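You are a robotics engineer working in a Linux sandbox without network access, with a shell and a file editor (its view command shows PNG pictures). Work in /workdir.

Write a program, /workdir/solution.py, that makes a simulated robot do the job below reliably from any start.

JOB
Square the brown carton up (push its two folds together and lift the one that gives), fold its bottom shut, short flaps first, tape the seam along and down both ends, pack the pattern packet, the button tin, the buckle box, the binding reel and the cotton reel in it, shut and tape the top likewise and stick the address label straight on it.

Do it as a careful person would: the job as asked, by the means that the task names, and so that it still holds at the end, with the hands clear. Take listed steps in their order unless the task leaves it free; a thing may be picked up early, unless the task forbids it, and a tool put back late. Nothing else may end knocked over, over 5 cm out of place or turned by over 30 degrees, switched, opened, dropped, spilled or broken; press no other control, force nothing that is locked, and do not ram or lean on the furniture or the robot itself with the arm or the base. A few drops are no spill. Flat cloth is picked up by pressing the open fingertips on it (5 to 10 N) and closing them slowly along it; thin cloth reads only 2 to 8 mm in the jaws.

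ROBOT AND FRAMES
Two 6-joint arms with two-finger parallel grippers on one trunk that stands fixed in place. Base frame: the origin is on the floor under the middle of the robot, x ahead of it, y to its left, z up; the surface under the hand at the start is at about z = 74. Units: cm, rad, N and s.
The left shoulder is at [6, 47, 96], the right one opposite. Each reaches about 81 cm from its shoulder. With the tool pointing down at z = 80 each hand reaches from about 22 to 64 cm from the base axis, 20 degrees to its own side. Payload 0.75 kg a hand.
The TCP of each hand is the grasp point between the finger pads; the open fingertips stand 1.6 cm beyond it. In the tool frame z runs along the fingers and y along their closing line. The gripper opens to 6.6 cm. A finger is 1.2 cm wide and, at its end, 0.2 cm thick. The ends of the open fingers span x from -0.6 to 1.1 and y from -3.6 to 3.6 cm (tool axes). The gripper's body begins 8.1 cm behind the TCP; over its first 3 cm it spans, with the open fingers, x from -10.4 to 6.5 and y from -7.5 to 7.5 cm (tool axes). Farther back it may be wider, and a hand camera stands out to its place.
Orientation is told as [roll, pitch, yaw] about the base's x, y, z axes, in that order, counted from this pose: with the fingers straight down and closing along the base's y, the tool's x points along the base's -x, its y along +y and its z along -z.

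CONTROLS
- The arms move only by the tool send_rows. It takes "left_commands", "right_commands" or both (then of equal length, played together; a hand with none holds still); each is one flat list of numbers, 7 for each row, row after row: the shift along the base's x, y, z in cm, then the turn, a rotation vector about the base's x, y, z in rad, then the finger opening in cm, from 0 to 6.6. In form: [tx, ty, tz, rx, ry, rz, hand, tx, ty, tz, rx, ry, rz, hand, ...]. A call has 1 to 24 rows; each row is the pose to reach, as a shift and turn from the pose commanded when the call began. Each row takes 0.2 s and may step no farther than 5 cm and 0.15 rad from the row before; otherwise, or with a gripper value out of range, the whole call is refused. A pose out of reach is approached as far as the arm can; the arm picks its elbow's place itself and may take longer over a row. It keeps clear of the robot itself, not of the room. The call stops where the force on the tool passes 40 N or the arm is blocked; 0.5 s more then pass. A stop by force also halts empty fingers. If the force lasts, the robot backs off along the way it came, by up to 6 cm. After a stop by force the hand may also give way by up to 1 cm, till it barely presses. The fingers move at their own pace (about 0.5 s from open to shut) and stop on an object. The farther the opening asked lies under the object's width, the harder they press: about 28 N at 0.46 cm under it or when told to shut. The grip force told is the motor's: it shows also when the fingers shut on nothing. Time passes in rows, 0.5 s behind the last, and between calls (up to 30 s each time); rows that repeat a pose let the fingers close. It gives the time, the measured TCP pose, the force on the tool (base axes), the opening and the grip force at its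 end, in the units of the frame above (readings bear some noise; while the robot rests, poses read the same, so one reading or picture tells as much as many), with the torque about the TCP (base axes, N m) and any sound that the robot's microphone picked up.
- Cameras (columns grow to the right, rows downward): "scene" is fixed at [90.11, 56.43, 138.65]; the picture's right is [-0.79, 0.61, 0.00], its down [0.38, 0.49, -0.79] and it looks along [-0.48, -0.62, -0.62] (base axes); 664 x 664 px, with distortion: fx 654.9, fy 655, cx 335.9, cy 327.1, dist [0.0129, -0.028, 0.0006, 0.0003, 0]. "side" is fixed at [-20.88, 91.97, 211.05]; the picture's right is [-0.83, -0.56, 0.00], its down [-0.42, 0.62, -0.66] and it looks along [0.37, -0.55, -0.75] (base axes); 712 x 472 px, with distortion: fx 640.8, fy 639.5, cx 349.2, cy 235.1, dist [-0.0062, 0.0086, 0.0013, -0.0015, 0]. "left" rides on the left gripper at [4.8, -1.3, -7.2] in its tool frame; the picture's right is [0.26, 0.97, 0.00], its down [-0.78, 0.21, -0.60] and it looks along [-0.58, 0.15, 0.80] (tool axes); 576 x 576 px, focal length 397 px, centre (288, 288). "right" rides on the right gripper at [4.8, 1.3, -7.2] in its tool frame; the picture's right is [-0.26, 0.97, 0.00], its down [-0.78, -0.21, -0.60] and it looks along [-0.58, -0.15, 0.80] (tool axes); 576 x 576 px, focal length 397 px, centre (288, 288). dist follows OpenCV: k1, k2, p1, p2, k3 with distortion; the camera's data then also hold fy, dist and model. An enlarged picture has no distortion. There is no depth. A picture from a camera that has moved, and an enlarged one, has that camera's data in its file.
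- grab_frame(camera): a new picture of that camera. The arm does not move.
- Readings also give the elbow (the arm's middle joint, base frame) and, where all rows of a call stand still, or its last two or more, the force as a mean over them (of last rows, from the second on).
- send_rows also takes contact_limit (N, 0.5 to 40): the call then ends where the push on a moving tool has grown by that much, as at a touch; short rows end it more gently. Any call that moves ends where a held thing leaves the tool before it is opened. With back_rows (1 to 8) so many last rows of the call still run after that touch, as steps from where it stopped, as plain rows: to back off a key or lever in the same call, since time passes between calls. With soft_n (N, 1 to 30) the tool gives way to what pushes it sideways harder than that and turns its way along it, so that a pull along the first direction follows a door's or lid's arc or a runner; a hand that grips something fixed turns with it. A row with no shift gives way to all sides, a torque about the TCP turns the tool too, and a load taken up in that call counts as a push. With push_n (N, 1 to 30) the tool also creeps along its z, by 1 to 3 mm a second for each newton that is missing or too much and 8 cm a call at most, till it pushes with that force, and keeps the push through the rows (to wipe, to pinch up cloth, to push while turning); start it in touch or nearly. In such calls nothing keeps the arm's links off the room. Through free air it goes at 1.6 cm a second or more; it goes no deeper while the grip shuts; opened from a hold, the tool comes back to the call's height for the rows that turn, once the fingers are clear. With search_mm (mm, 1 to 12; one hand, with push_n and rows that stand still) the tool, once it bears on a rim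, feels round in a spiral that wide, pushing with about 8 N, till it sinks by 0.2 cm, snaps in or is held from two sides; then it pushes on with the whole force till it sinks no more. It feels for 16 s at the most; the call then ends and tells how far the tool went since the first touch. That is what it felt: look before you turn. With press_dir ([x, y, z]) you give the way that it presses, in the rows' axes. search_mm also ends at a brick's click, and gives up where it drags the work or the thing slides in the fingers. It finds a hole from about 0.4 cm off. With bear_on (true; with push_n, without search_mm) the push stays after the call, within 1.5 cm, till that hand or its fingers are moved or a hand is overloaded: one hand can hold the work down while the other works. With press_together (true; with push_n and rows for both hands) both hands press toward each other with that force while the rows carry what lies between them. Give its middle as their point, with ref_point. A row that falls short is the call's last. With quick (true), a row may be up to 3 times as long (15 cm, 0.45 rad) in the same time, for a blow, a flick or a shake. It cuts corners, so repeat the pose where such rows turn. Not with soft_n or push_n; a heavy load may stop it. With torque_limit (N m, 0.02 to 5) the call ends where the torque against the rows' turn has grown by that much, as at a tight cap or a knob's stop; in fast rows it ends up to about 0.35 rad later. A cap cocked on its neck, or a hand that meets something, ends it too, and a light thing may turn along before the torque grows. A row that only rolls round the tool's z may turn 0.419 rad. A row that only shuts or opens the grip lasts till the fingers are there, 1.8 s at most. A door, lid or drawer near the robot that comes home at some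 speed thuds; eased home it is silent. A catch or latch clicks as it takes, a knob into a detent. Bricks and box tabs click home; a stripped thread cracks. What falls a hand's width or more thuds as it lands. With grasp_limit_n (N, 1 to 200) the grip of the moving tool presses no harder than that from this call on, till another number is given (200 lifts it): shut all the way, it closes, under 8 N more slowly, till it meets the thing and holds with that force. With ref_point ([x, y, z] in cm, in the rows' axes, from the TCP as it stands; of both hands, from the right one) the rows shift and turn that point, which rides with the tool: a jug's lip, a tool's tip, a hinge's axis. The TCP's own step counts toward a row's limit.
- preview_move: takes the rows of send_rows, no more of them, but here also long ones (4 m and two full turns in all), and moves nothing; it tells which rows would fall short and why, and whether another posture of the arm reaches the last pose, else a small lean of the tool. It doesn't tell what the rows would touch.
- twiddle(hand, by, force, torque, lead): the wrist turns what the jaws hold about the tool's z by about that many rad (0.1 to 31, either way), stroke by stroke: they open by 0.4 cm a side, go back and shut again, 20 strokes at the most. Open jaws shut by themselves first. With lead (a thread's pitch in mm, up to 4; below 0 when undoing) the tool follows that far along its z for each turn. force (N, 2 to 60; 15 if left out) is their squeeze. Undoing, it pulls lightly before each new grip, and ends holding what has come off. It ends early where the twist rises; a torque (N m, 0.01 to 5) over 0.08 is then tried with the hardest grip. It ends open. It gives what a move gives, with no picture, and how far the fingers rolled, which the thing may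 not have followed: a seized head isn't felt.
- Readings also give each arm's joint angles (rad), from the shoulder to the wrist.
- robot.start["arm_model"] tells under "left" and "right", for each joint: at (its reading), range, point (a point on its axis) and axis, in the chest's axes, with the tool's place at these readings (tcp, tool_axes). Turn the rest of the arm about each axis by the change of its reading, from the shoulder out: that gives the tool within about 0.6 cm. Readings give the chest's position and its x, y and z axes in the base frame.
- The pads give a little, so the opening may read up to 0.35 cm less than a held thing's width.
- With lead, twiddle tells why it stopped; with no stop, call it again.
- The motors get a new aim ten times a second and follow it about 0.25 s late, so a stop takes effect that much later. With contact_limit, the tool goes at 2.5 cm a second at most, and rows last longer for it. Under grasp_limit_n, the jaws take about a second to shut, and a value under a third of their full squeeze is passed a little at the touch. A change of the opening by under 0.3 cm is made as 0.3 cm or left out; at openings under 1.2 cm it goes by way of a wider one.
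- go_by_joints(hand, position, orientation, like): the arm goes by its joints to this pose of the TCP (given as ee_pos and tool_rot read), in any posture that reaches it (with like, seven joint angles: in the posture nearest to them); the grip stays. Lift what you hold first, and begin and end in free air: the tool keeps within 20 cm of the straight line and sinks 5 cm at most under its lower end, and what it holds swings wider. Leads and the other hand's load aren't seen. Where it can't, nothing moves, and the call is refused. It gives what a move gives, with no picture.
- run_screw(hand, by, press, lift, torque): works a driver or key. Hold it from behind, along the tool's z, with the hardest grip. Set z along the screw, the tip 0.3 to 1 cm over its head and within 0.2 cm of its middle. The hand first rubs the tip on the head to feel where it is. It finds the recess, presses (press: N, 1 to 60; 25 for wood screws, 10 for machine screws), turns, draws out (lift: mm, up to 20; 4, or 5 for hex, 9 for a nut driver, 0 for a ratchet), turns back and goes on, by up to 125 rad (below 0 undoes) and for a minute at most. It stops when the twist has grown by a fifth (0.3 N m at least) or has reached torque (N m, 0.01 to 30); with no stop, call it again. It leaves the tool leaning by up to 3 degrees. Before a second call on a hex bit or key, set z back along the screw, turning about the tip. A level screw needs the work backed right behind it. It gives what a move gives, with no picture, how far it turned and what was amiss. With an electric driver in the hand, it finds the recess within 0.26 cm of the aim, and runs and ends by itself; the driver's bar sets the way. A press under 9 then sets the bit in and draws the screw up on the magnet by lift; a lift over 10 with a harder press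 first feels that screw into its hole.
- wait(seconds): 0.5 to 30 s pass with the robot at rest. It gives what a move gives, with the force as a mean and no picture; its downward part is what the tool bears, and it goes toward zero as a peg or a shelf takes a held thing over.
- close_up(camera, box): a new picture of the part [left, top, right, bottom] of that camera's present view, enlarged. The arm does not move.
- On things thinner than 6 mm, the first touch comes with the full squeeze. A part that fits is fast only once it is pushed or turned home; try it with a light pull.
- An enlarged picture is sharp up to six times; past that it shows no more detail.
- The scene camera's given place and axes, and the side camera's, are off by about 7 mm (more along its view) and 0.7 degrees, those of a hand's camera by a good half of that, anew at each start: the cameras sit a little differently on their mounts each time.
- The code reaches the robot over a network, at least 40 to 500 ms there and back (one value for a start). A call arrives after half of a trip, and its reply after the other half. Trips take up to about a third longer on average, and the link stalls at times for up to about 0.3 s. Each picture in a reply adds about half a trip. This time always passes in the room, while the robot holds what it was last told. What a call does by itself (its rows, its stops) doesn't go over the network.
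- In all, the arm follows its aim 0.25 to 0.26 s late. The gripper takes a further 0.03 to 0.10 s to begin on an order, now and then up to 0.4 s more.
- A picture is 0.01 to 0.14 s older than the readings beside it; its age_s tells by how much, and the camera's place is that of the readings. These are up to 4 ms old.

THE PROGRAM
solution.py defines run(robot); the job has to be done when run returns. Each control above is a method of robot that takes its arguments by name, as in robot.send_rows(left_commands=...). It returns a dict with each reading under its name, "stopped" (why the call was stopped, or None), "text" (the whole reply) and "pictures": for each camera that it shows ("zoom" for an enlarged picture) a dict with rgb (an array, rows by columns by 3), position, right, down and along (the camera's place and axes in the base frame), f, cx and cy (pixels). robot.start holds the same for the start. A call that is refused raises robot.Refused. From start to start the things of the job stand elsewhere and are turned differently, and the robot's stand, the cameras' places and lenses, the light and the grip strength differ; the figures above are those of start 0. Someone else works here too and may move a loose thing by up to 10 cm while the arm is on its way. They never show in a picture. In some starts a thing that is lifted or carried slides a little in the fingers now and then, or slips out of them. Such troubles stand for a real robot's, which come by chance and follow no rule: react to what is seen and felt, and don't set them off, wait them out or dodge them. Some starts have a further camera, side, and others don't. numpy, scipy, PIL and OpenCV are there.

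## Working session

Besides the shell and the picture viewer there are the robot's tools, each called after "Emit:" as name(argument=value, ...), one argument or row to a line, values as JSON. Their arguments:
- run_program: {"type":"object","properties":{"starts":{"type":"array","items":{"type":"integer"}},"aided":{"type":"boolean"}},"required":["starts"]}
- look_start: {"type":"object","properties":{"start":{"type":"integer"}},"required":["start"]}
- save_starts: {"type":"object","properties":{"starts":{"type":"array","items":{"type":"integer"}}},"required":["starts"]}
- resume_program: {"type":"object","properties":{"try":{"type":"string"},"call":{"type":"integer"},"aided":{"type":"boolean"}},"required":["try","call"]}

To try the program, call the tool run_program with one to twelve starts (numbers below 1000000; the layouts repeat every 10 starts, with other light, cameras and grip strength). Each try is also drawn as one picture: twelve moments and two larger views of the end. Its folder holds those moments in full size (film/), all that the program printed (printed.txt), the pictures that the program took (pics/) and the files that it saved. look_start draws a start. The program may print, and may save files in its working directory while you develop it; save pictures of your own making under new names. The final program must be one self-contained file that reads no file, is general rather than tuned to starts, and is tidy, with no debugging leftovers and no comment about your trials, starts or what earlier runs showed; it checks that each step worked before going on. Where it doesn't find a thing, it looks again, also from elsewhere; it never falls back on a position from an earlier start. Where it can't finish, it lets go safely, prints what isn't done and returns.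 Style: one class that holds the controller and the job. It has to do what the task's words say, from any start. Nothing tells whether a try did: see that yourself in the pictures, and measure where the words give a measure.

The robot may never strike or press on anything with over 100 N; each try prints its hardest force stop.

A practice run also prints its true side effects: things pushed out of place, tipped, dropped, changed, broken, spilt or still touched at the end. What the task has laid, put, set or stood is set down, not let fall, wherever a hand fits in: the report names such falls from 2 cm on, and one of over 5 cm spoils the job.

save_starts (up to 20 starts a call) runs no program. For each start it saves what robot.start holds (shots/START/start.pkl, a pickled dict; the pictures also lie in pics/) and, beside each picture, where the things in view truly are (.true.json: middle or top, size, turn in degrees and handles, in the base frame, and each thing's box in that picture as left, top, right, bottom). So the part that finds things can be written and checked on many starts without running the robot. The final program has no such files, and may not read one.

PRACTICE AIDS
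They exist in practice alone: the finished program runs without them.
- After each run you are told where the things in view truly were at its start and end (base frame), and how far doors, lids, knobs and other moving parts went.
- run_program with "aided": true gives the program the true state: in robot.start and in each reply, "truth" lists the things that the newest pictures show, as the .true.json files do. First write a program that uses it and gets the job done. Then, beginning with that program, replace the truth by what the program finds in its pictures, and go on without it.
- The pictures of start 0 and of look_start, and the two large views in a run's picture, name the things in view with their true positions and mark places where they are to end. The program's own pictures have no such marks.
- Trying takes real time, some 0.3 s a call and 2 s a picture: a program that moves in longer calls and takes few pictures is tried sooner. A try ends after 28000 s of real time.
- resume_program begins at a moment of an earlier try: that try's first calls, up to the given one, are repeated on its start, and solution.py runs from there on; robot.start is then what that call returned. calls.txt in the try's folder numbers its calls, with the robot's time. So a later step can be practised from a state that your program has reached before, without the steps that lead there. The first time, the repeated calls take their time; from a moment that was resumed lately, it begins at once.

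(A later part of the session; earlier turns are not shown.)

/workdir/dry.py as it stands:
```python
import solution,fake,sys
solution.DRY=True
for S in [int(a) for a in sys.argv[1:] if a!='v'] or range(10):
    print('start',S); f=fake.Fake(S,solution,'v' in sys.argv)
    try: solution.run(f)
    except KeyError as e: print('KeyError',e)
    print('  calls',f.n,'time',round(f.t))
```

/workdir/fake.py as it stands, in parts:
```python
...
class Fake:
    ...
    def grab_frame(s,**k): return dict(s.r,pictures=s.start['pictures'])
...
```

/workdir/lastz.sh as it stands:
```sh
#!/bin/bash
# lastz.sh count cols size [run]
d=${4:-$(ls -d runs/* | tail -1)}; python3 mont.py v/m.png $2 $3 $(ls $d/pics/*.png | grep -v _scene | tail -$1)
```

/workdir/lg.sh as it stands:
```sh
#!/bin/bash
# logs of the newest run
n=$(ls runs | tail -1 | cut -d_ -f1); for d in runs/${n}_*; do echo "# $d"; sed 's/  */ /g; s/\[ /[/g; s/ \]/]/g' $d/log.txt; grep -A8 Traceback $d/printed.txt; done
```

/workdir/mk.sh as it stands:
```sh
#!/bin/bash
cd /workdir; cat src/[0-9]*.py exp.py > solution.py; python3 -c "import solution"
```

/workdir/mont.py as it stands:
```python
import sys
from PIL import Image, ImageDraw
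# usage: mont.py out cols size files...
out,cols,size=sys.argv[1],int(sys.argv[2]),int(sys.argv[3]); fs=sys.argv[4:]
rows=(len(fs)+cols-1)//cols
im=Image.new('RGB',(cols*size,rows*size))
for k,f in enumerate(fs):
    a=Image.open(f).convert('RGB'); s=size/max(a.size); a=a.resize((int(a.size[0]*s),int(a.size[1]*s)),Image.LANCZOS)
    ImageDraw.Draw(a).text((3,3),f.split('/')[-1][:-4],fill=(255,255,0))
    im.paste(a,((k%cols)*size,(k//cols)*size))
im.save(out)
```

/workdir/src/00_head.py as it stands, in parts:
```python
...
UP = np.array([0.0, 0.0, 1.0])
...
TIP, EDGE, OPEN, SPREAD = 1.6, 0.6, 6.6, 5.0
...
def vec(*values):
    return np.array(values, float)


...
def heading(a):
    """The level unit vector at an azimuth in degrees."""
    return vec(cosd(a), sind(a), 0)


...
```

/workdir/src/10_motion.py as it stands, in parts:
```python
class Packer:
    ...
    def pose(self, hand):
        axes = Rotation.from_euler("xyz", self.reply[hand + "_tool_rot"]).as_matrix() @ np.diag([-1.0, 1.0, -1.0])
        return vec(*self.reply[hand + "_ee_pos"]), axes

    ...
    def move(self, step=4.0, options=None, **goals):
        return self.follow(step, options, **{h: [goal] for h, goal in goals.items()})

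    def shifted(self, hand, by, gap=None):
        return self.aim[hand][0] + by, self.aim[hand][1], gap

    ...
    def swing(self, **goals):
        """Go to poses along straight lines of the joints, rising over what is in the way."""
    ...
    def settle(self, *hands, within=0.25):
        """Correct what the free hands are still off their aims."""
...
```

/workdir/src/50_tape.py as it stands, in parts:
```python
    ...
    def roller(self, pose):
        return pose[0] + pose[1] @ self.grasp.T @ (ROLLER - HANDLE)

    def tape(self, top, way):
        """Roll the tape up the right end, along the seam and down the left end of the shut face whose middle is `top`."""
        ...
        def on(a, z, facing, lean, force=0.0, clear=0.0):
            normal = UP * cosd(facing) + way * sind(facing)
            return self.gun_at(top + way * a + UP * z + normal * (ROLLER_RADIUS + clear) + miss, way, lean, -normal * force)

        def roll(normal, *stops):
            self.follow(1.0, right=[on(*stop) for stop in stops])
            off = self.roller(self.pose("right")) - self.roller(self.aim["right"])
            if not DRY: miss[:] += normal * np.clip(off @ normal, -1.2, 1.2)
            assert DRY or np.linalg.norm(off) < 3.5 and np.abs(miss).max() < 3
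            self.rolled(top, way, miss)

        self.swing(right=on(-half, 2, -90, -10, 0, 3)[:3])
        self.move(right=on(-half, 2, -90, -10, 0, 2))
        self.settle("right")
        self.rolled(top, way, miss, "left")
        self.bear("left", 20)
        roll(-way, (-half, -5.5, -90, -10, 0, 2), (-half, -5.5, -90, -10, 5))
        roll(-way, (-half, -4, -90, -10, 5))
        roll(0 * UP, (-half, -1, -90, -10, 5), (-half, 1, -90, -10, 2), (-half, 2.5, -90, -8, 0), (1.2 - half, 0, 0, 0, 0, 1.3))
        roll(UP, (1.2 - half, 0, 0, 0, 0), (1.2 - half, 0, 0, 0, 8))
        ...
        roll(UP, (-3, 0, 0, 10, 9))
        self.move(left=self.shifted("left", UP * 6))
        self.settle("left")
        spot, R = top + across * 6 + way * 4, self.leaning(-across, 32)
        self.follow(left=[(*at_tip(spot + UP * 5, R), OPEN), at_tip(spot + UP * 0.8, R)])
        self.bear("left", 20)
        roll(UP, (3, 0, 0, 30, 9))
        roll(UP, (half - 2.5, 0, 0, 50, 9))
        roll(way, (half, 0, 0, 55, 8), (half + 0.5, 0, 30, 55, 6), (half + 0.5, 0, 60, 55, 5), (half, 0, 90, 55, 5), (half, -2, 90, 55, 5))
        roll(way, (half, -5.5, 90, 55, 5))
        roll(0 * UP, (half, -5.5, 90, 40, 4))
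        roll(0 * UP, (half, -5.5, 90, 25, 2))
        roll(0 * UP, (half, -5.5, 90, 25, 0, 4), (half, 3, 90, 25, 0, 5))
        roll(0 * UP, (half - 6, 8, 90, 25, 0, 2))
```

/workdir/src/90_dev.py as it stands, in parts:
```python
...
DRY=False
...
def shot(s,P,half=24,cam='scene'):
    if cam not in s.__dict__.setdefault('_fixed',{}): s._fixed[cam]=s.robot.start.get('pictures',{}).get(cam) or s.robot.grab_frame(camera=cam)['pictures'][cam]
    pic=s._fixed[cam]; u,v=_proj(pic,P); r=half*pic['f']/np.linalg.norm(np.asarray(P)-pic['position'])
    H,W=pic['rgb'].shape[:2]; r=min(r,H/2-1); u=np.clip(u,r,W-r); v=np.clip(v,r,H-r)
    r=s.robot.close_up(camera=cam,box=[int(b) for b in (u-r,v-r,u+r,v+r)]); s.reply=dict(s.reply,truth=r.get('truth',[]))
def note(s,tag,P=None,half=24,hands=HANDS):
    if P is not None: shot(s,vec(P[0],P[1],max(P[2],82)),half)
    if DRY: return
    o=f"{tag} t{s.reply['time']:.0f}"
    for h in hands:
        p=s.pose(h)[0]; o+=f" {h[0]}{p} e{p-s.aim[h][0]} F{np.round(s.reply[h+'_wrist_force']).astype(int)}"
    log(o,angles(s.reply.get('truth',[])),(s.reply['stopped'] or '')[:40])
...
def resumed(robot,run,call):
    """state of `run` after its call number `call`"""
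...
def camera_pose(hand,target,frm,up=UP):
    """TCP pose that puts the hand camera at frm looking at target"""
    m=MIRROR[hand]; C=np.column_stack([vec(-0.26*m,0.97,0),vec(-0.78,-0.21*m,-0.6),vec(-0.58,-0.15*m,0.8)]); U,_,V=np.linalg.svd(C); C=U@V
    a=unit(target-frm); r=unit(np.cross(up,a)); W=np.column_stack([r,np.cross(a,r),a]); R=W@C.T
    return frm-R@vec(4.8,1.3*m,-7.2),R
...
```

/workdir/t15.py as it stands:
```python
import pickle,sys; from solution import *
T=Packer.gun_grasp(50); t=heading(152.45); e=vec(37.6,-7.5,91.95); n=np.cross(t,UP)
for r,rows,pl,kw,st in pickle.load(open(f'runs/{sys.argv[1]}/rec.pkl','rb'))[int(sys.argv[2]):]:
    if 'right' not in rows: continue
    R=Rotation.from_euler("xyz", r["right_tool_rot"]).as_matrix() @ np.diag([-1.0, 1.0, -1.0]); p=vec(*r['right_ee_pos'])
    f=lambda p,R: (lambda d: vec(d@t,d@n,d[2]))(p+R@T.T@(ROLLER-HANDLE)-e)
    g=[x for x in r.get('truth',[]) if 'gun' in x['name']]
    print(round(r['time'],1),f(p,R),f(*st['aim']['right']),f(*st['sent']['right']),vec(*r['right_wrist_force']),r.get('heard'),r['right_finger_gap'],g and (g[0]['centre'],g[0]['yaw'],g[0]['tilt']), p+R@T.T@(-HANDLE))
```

View /workdir/v/m.png

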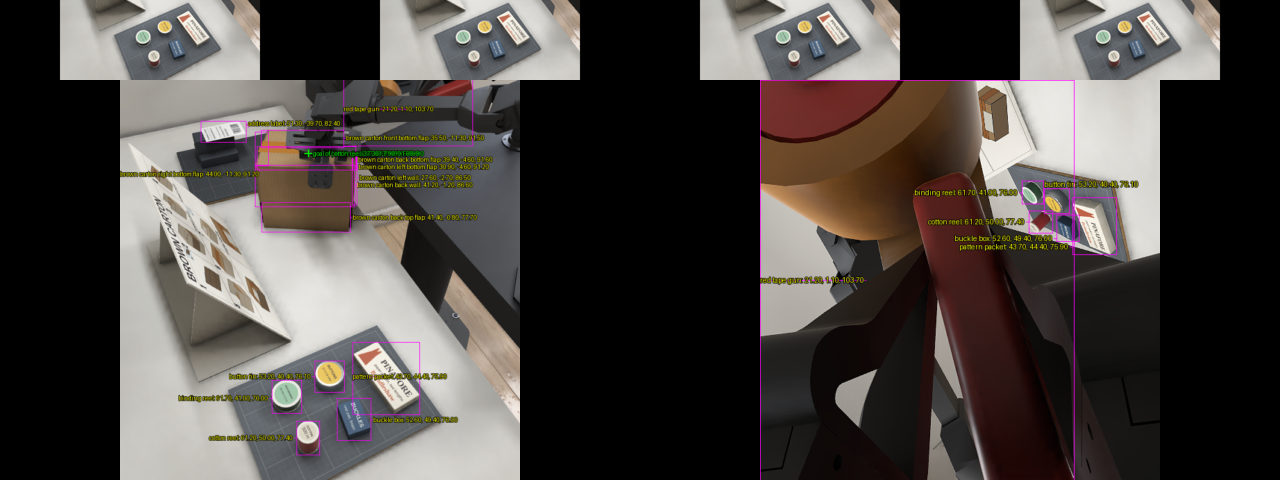

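```bash
cd /workdir && grep -n "165\.\|162\." runs/050_start15/calls.txt; python3 - <<'E'
p='src/50_tape.py'; s=open(p).read()
a=s.index("        roll(way, (half, 0, 0, 55, 8)"); b=s.index("        roll(way, (half, -5.5, 90, 55, 5))")
s=s[:a]+"""        for beyond in (2.2, 3.4, 4.6):
            roll(0 * UP, (half + beyond, 0, 0, 55, 8))
            if self.roller(self.pose("right"))[2] < top[2] + miss[2] - 0.3:
                break
        miss += way * (beyond - 1.2 - miss @ way / 2)
        roll(way, (half, -2, 90, 55, 0, 1), (half, -2, 90, 55, 5))
        roll(way, (half, -3, 90, 55, 5))
"""+s[b:]
s=s.replace("        self.swing(right=on(-half, 2, -90, -10, 0, 3)[:3])","        if not LATE: self.swing(right=on(-half, 2, -90, -10, 0, 3)[:3])")
open('old/50_tape_full.py','w').write(s.replace("if not LATE: ",""))
a=s.index("        if not LATE"); b=s.index("        for beyond")
s=s[:a]+"        miss += way * 0.4 - UP * 0.5\n"+s[b:]
open(p,'w').write(s)
E
cat > exp.py <<'E'
def run(robot):
    s=resumed(robot,'050_start15',CALL)
    s.note('r',vec(39,-5,88)); c,a=vec(37.6,-7.5,91.7),heading(152.45)
    s.tape(c+UP*0.25,a)
    s.move(left=s.shifted('left',UP*6)); s.settle('left')
    s.swing(left=(*camera_pose('left',c+a*11-UP*3,c+a*24+UP*10+np.cross(a,UP)*6),OPEN))
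    if not DRY: s.robot.grab_frame(camera='left'); shot(s,c,18)
E
sed -i "s/CALL/$(grep ' 165.7 s send' runs/050_start15/calls.txt | cut -d' ' -f1)/" exp.py; head -2 exp.py; ./mk.sh; python3 dry.py 15
```

```text
113:113 162.3 s send_rows
114:114 162.4 s close_up
115:115 165.7 s send_rows
116:116 165.8 s close_up
def run(robot):
    s=resumed(robot,'050_start15',115)
start 15
  calls 13 time 26
```

Emit:
resume_program(
  try="050_start15",
  call=115,
  aided=true,
)

```text
start 15: the program ran to its end; ended at 190 s after 23 calls; force stops 0; side effects: tape gun is still touched; picture: runs/051_start15/film.png
truly, at the start (base frame, cm): brown carton middle [37.2, 15.5, 74.2], turned -90.0 degrees; pattern packet middle [43.7, 44.4, 75.9], turned 98.0 degrees; brown carton inside top [32.7, 15.5, 81.8], turned -90.0 degrees; button tin middle [53.2, 40.4, 76.1], turned 94.0 degrees; buckle box middle [52.6, 49.4, 76.0], turned 86.0 degrees; binding reel middle [61.7, 41.0, 76.0], turned 94.0 degrees; cotton reel middle [61.2, 50.0, 77.4], turned 94.0 degrees; address label middle [51.3, -39.7, 82.4], turned -91.0 degrees; brown carton back wall middle [37.1, 0.5, 75.1], turned to 178.0 degrees (shut 90.0, open 0.0); brown carton back bottom flap middle [28.2, 0.5, 75.1], turned to 0.0 degrees (shut 90.0, open 0.0); brown carton back top flap middle [46.0, 0.4, 75.1], turned to 0.0 degrees (shut 90.0, open 0.0); brown carton front bottom flap middle [28.3, 15.5, 74.2], turned to 0.0 degrees (shut 90.0, open 0.0); brown carton left wall middle [37.2, 19.0, 74.8], turned to 2.0 degrees (shut 90.0, open 0.0); brown carton front top flap middle [46.1, 15.4, 74.2], turned to 0.0 degrees (shut 90.0, open 0.0); brown carton left bottom flap middle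 [28.7, 19.0, 74.8], turned to 0.0 degrees (shut 90.0, open 0.0); brown carton left top flap middle [45.7, 18.9, 74.8], turned to 0.0 degrees (shut 90.0, open 0.0)
truly, at the end (base frame, cm): brown carton middle [34.5, -14.0, 86.6], turned -27.0 degrees; pattern packet middle [43.7, 44.4, 75.9], turned 98.0 degrees; brown carton inside top [38.0, -7.2, 91.1], turned -27.0 degrees; button tin middle [53.2, 40.4, 76.1], turned 94.0 degrees; buckle box middle [52.6, 49.4, 76.0], turned 86.0 degrees; binding reel middle [61.7, 41.0, 76.0], turned 94.0 degrees; cotton reel middle [61.2, 50.0, 77.4], turned 94.0 degrees; address label middle [51.3, -39.7, 82.4], turned -91.0 degrees; red tape gun middle [27.0, -5.9, 115.2], turned -94.0 degrees; brown carton left wall middle [28.2, -2.2, 86.6], turned to 88.8 degrees (shut 90.0, open 0.0); brown carton left bottom flap middle [31.6, -4.0, 91.3], turned to 90.0 degrees (shut 90.0, open 0.0); brown carton back bottom flap middle [40.0, -3.9, 91.7], turned to 90.3 degrees (shut 90.0, open 0.0); brown carton left top flap middle [28.2, -2.2, 78.2], turned to 0.0 degrees (shut 90.0, open 0.0); brown carton front bottom flap middle [36.3, -10.6, 91.7], turned to 90.3 degrees (shut 90.0, open 0.0); brown carton back wall middle [41.8, -0.5, 86.6], turned to 91.2 degrees (shut 90.0, open 0.0); brown carton back top flap middle [41.7, -0.5, 77.8], turned to 1.2 degrees (shut 90.0, open 0.0)
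truly, parts that move: brown carton back wall turns from 90 (shut) to 0 (open) degrees: 178 at the start, 90.9 to 178 on the way, 91.2 at the end; brown carton back bottom flap turns from 90 (shut) to 0 (open) degrees: 0 at the start, 0 to 90.3 on the way, 90.3 at the end; brown carton back top flap turns from 90 (shut) to 0 (open) degrees: 0 at the start, -5 to 1.2 on the way, 1.2 at the end; brown carton front bottom flap turns from 90 (shut) to 0 (open) degrees: 0 at the start, 0 to 90.3 on the way, 90.3 at the end; brown carton left wall turns from 90 (shut) to 0 (open) degrees: 2 at the start, 2 to 89.1 on the way, 88.8 at the end; brown carton front top flap turns from 90 (shut) to 0 (open) degrees: 0 at the start, 0 to 0 on the way, 0 at the end; brown carton left bottom flap turns from 90 (shut) to 0 (open) degrees: 0 at the start, 0 to 90 on the way, 90 at the end; brown carton left top flap turns from 90 (shut) to 0 (open) degrees: 0 at the start, 0 to 0 on the way, 0 at the end
```

```bash
cd /workdir && ./lg.sh | cut -c1-200 | grep -v '^  File\|Traceback'; python3 t15.py $(ls runs | tail -1) 0; ./lastz.sh 4 4 400
```

```text
# runs/051_start15
r t166 l[37.2 -0.3 93.9] e[-0.1 -0.7 -0.2] F[-1 1 21] r[18.2 2.4 107.6] e[0.1 -0.2 -0.8] F[2 -8 2] th=89 B[f90 b90 l90 r90] T[b-5] C=[33.8, -14.7, 86.5] y-28 t89 
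 !! heard:rip
 roller [14.7 -0.7 -1.6] miss [0.4 0. -0.5] F [3. -11. -5.] th=89 B[f90 b90 l90 r90] T[b-5] C=[33.8, -14.7, 86.5] y-28 t89
 roller [12.5 -0. -2.3] miss [0. -0. -0.5] F [-4. 6. -6.] th=89 B[f90 b90 l90 r90] T[b-4] C=[34.0, -14.7, 86.5] y-27 t90
 !! heard:rip
 roller [12.1 -0.1 -3.3] miss [-0.4 -0. -0.5] F [-6. 13. -4.] th=89 B[f90 b90 l90 r90] T[b-4] C=[34.1, -14.7, 86.6] y-27 t90
 roller [11.8 -0.1 -6.] miss [-0.7 -0. -0.5] F [-6. 4. -0.] th=89 B[f90 b90 l90 r90] T[b-3] C=[34.2, -14.7, 86.6] y-27 t90
 roller [11.9 0.3 -5.4] miss [-0.7 -0. -0.5] F [-6. 12. -2.] th=89 B[f90 b90 l90 r90] T[b-3] C=[34.3, -14.7, 86.6] y-27 t90
 roller [13.1 0.6 -5.2] miss [-0.7 -0. -0.5] F [-5. 11. 2.] th=89 B[f90 b90 l90 r90] T[b-3] C=[34.4, -14.7, 86.6] y-27 t90
 roller [16.7 0.1 2.2] miss [-0.7 -0. -0.5] F [1. -10. -10.] th=89 B[f90 b90 l90 r90] T[b-3] C=[34.4, -14.7, 86.6] y-27 t90
 !! heard:snap
 roller [7.7 0.1 7.6] miss [-0.7 -0. -0.5] F [-1. 1. -10.] th=89 B[f90 b90 l90 r90] T[b-3] C=[34.4, -14.7, 86.6] y-27 t90
168.3 [14.7 -0.7 -1.6] [13.9 -0.   0.6] [14.8  0.2  0.5] [  3.4 -11.4  -5.1] rip 2.18 ([17.6, 2.0, 102.2], -29.0, 90) [ 16.9   2.8 102.9]
170.3 [12.5 -0.  -2.3] [13.7  0.  -2.5] [10.9  0.6  1. ] [-3.6  6.1 -6.4] None 2.18 ([19.3, 1.7, 101.0], -29.0, 90) [ 18.6   2.5 101.8]
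171.5 [12.1 -0.1 -3.3] [12.5  0.  -3.5] [ 9.7  0.6 -0. ] [-6.5 13.2 -4. ] rip 2.18 ([19.6, 1.5, 99.8], -28.0, 90) [ 18.9   2.3 100.7]
172.9 [11.8 -0.1 -6. ] [12.1  0.  -6. ] [ 9.3  0.5 -3.9] [-5.7  3.6 -0.2] None 2.22 ([19.9, 1.3, 97.1], -28.0, 90) [19.1  2.2 98. ]
174.9 [11.9  0.3 -5.4] [11.8  0.  -6. ] [ 9.3  0.6 -3. ] [-5.8 11.8 -2.1] None 2.22 ([22.5, -0.1, 99.6], -27.0, 91) [ 22.1   0.6 100.6]
176.9 [13.1  0.6 -5.2] [11.8 -0.  -6. ] [10.3  0.7 -3.4] [-5.  11.1  2.4] None 2.22 ([24.8, -1.3, 100.9], -26.0, 91) [ 24.7  -0.7 101.8]
180.3 [16.7  0.1  2.2] [16.8  0.   2.5] [16.9  0.9  4.5] [ 0.7 -9.7 -9.9] None 2.18 ([21.6, 0.5, 108.3], -28.0, 90) [ 21.4   1.  109.2]
183.3 [7.7 0.1 7.6] [ 7.8 -0.   7.5] [ 7.3  0.6 11.1] [-0.6  0.8 -9.6] snap 2.18 ([29.4, -3.7, 113.7], -25.0, 91) [ 29.4  -3.3 114.6]
```

View /workdir/v/m.png

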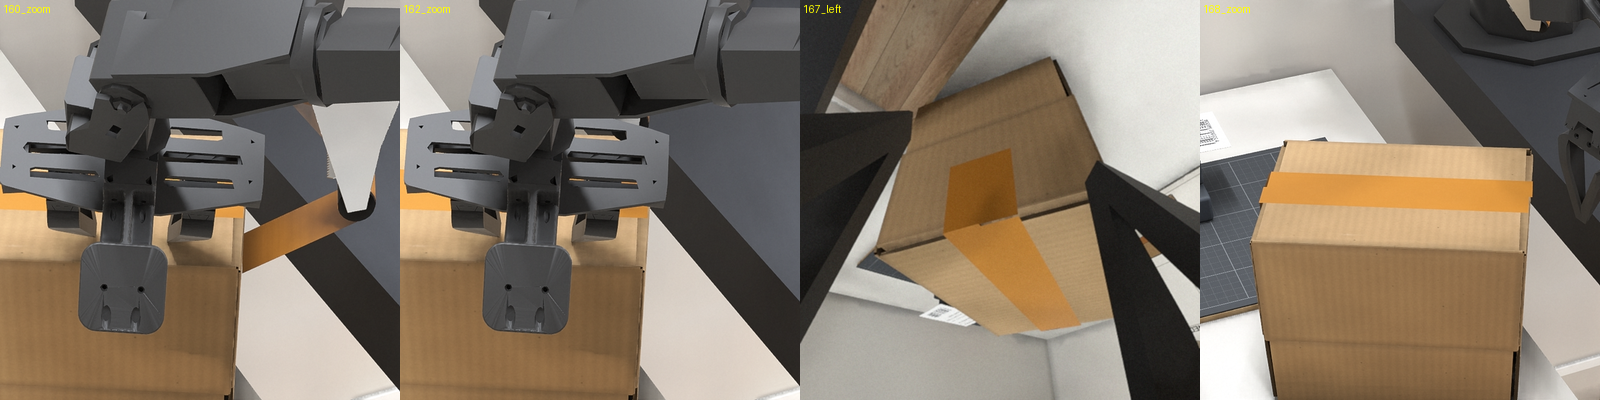

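```bash
cd /workdir && ls && ls src old && cp old/50_tape_full.py src/50_tape.py
```

```text
base.py
dry.py
exp.py
fake.py
fit2.py
fit3.pkl
fit3.py
fit4.py
fitk.py
geo.py
keys
kin.py
last.sh
lastn.sh
lastz.sh
lg.sh
lib.py
log.txt
mk.sh
mkkeys.py
mont.py
old
pics
reach.py
rec.pkl
runs
shots
solution.py
src
start0
t1.py
t10.py
t11.py
t12.py
t13.py
t14.py
t15.py
t16.py
t17.py
t2.py
t3.py
t4.py
t5.py
t6.py
t7.py
t8.py
t9.py
v
old:
10_motion_v1.py
30_square_v1.py
40_turn_v1.py
40_turn_v2.py
50_tape_full.py
exp030.py
exp032.py
exp047.py

src:
00_head.py
10_motion.py
30_square.py
40_turn.py
50_tape.py
90_dev.py
```

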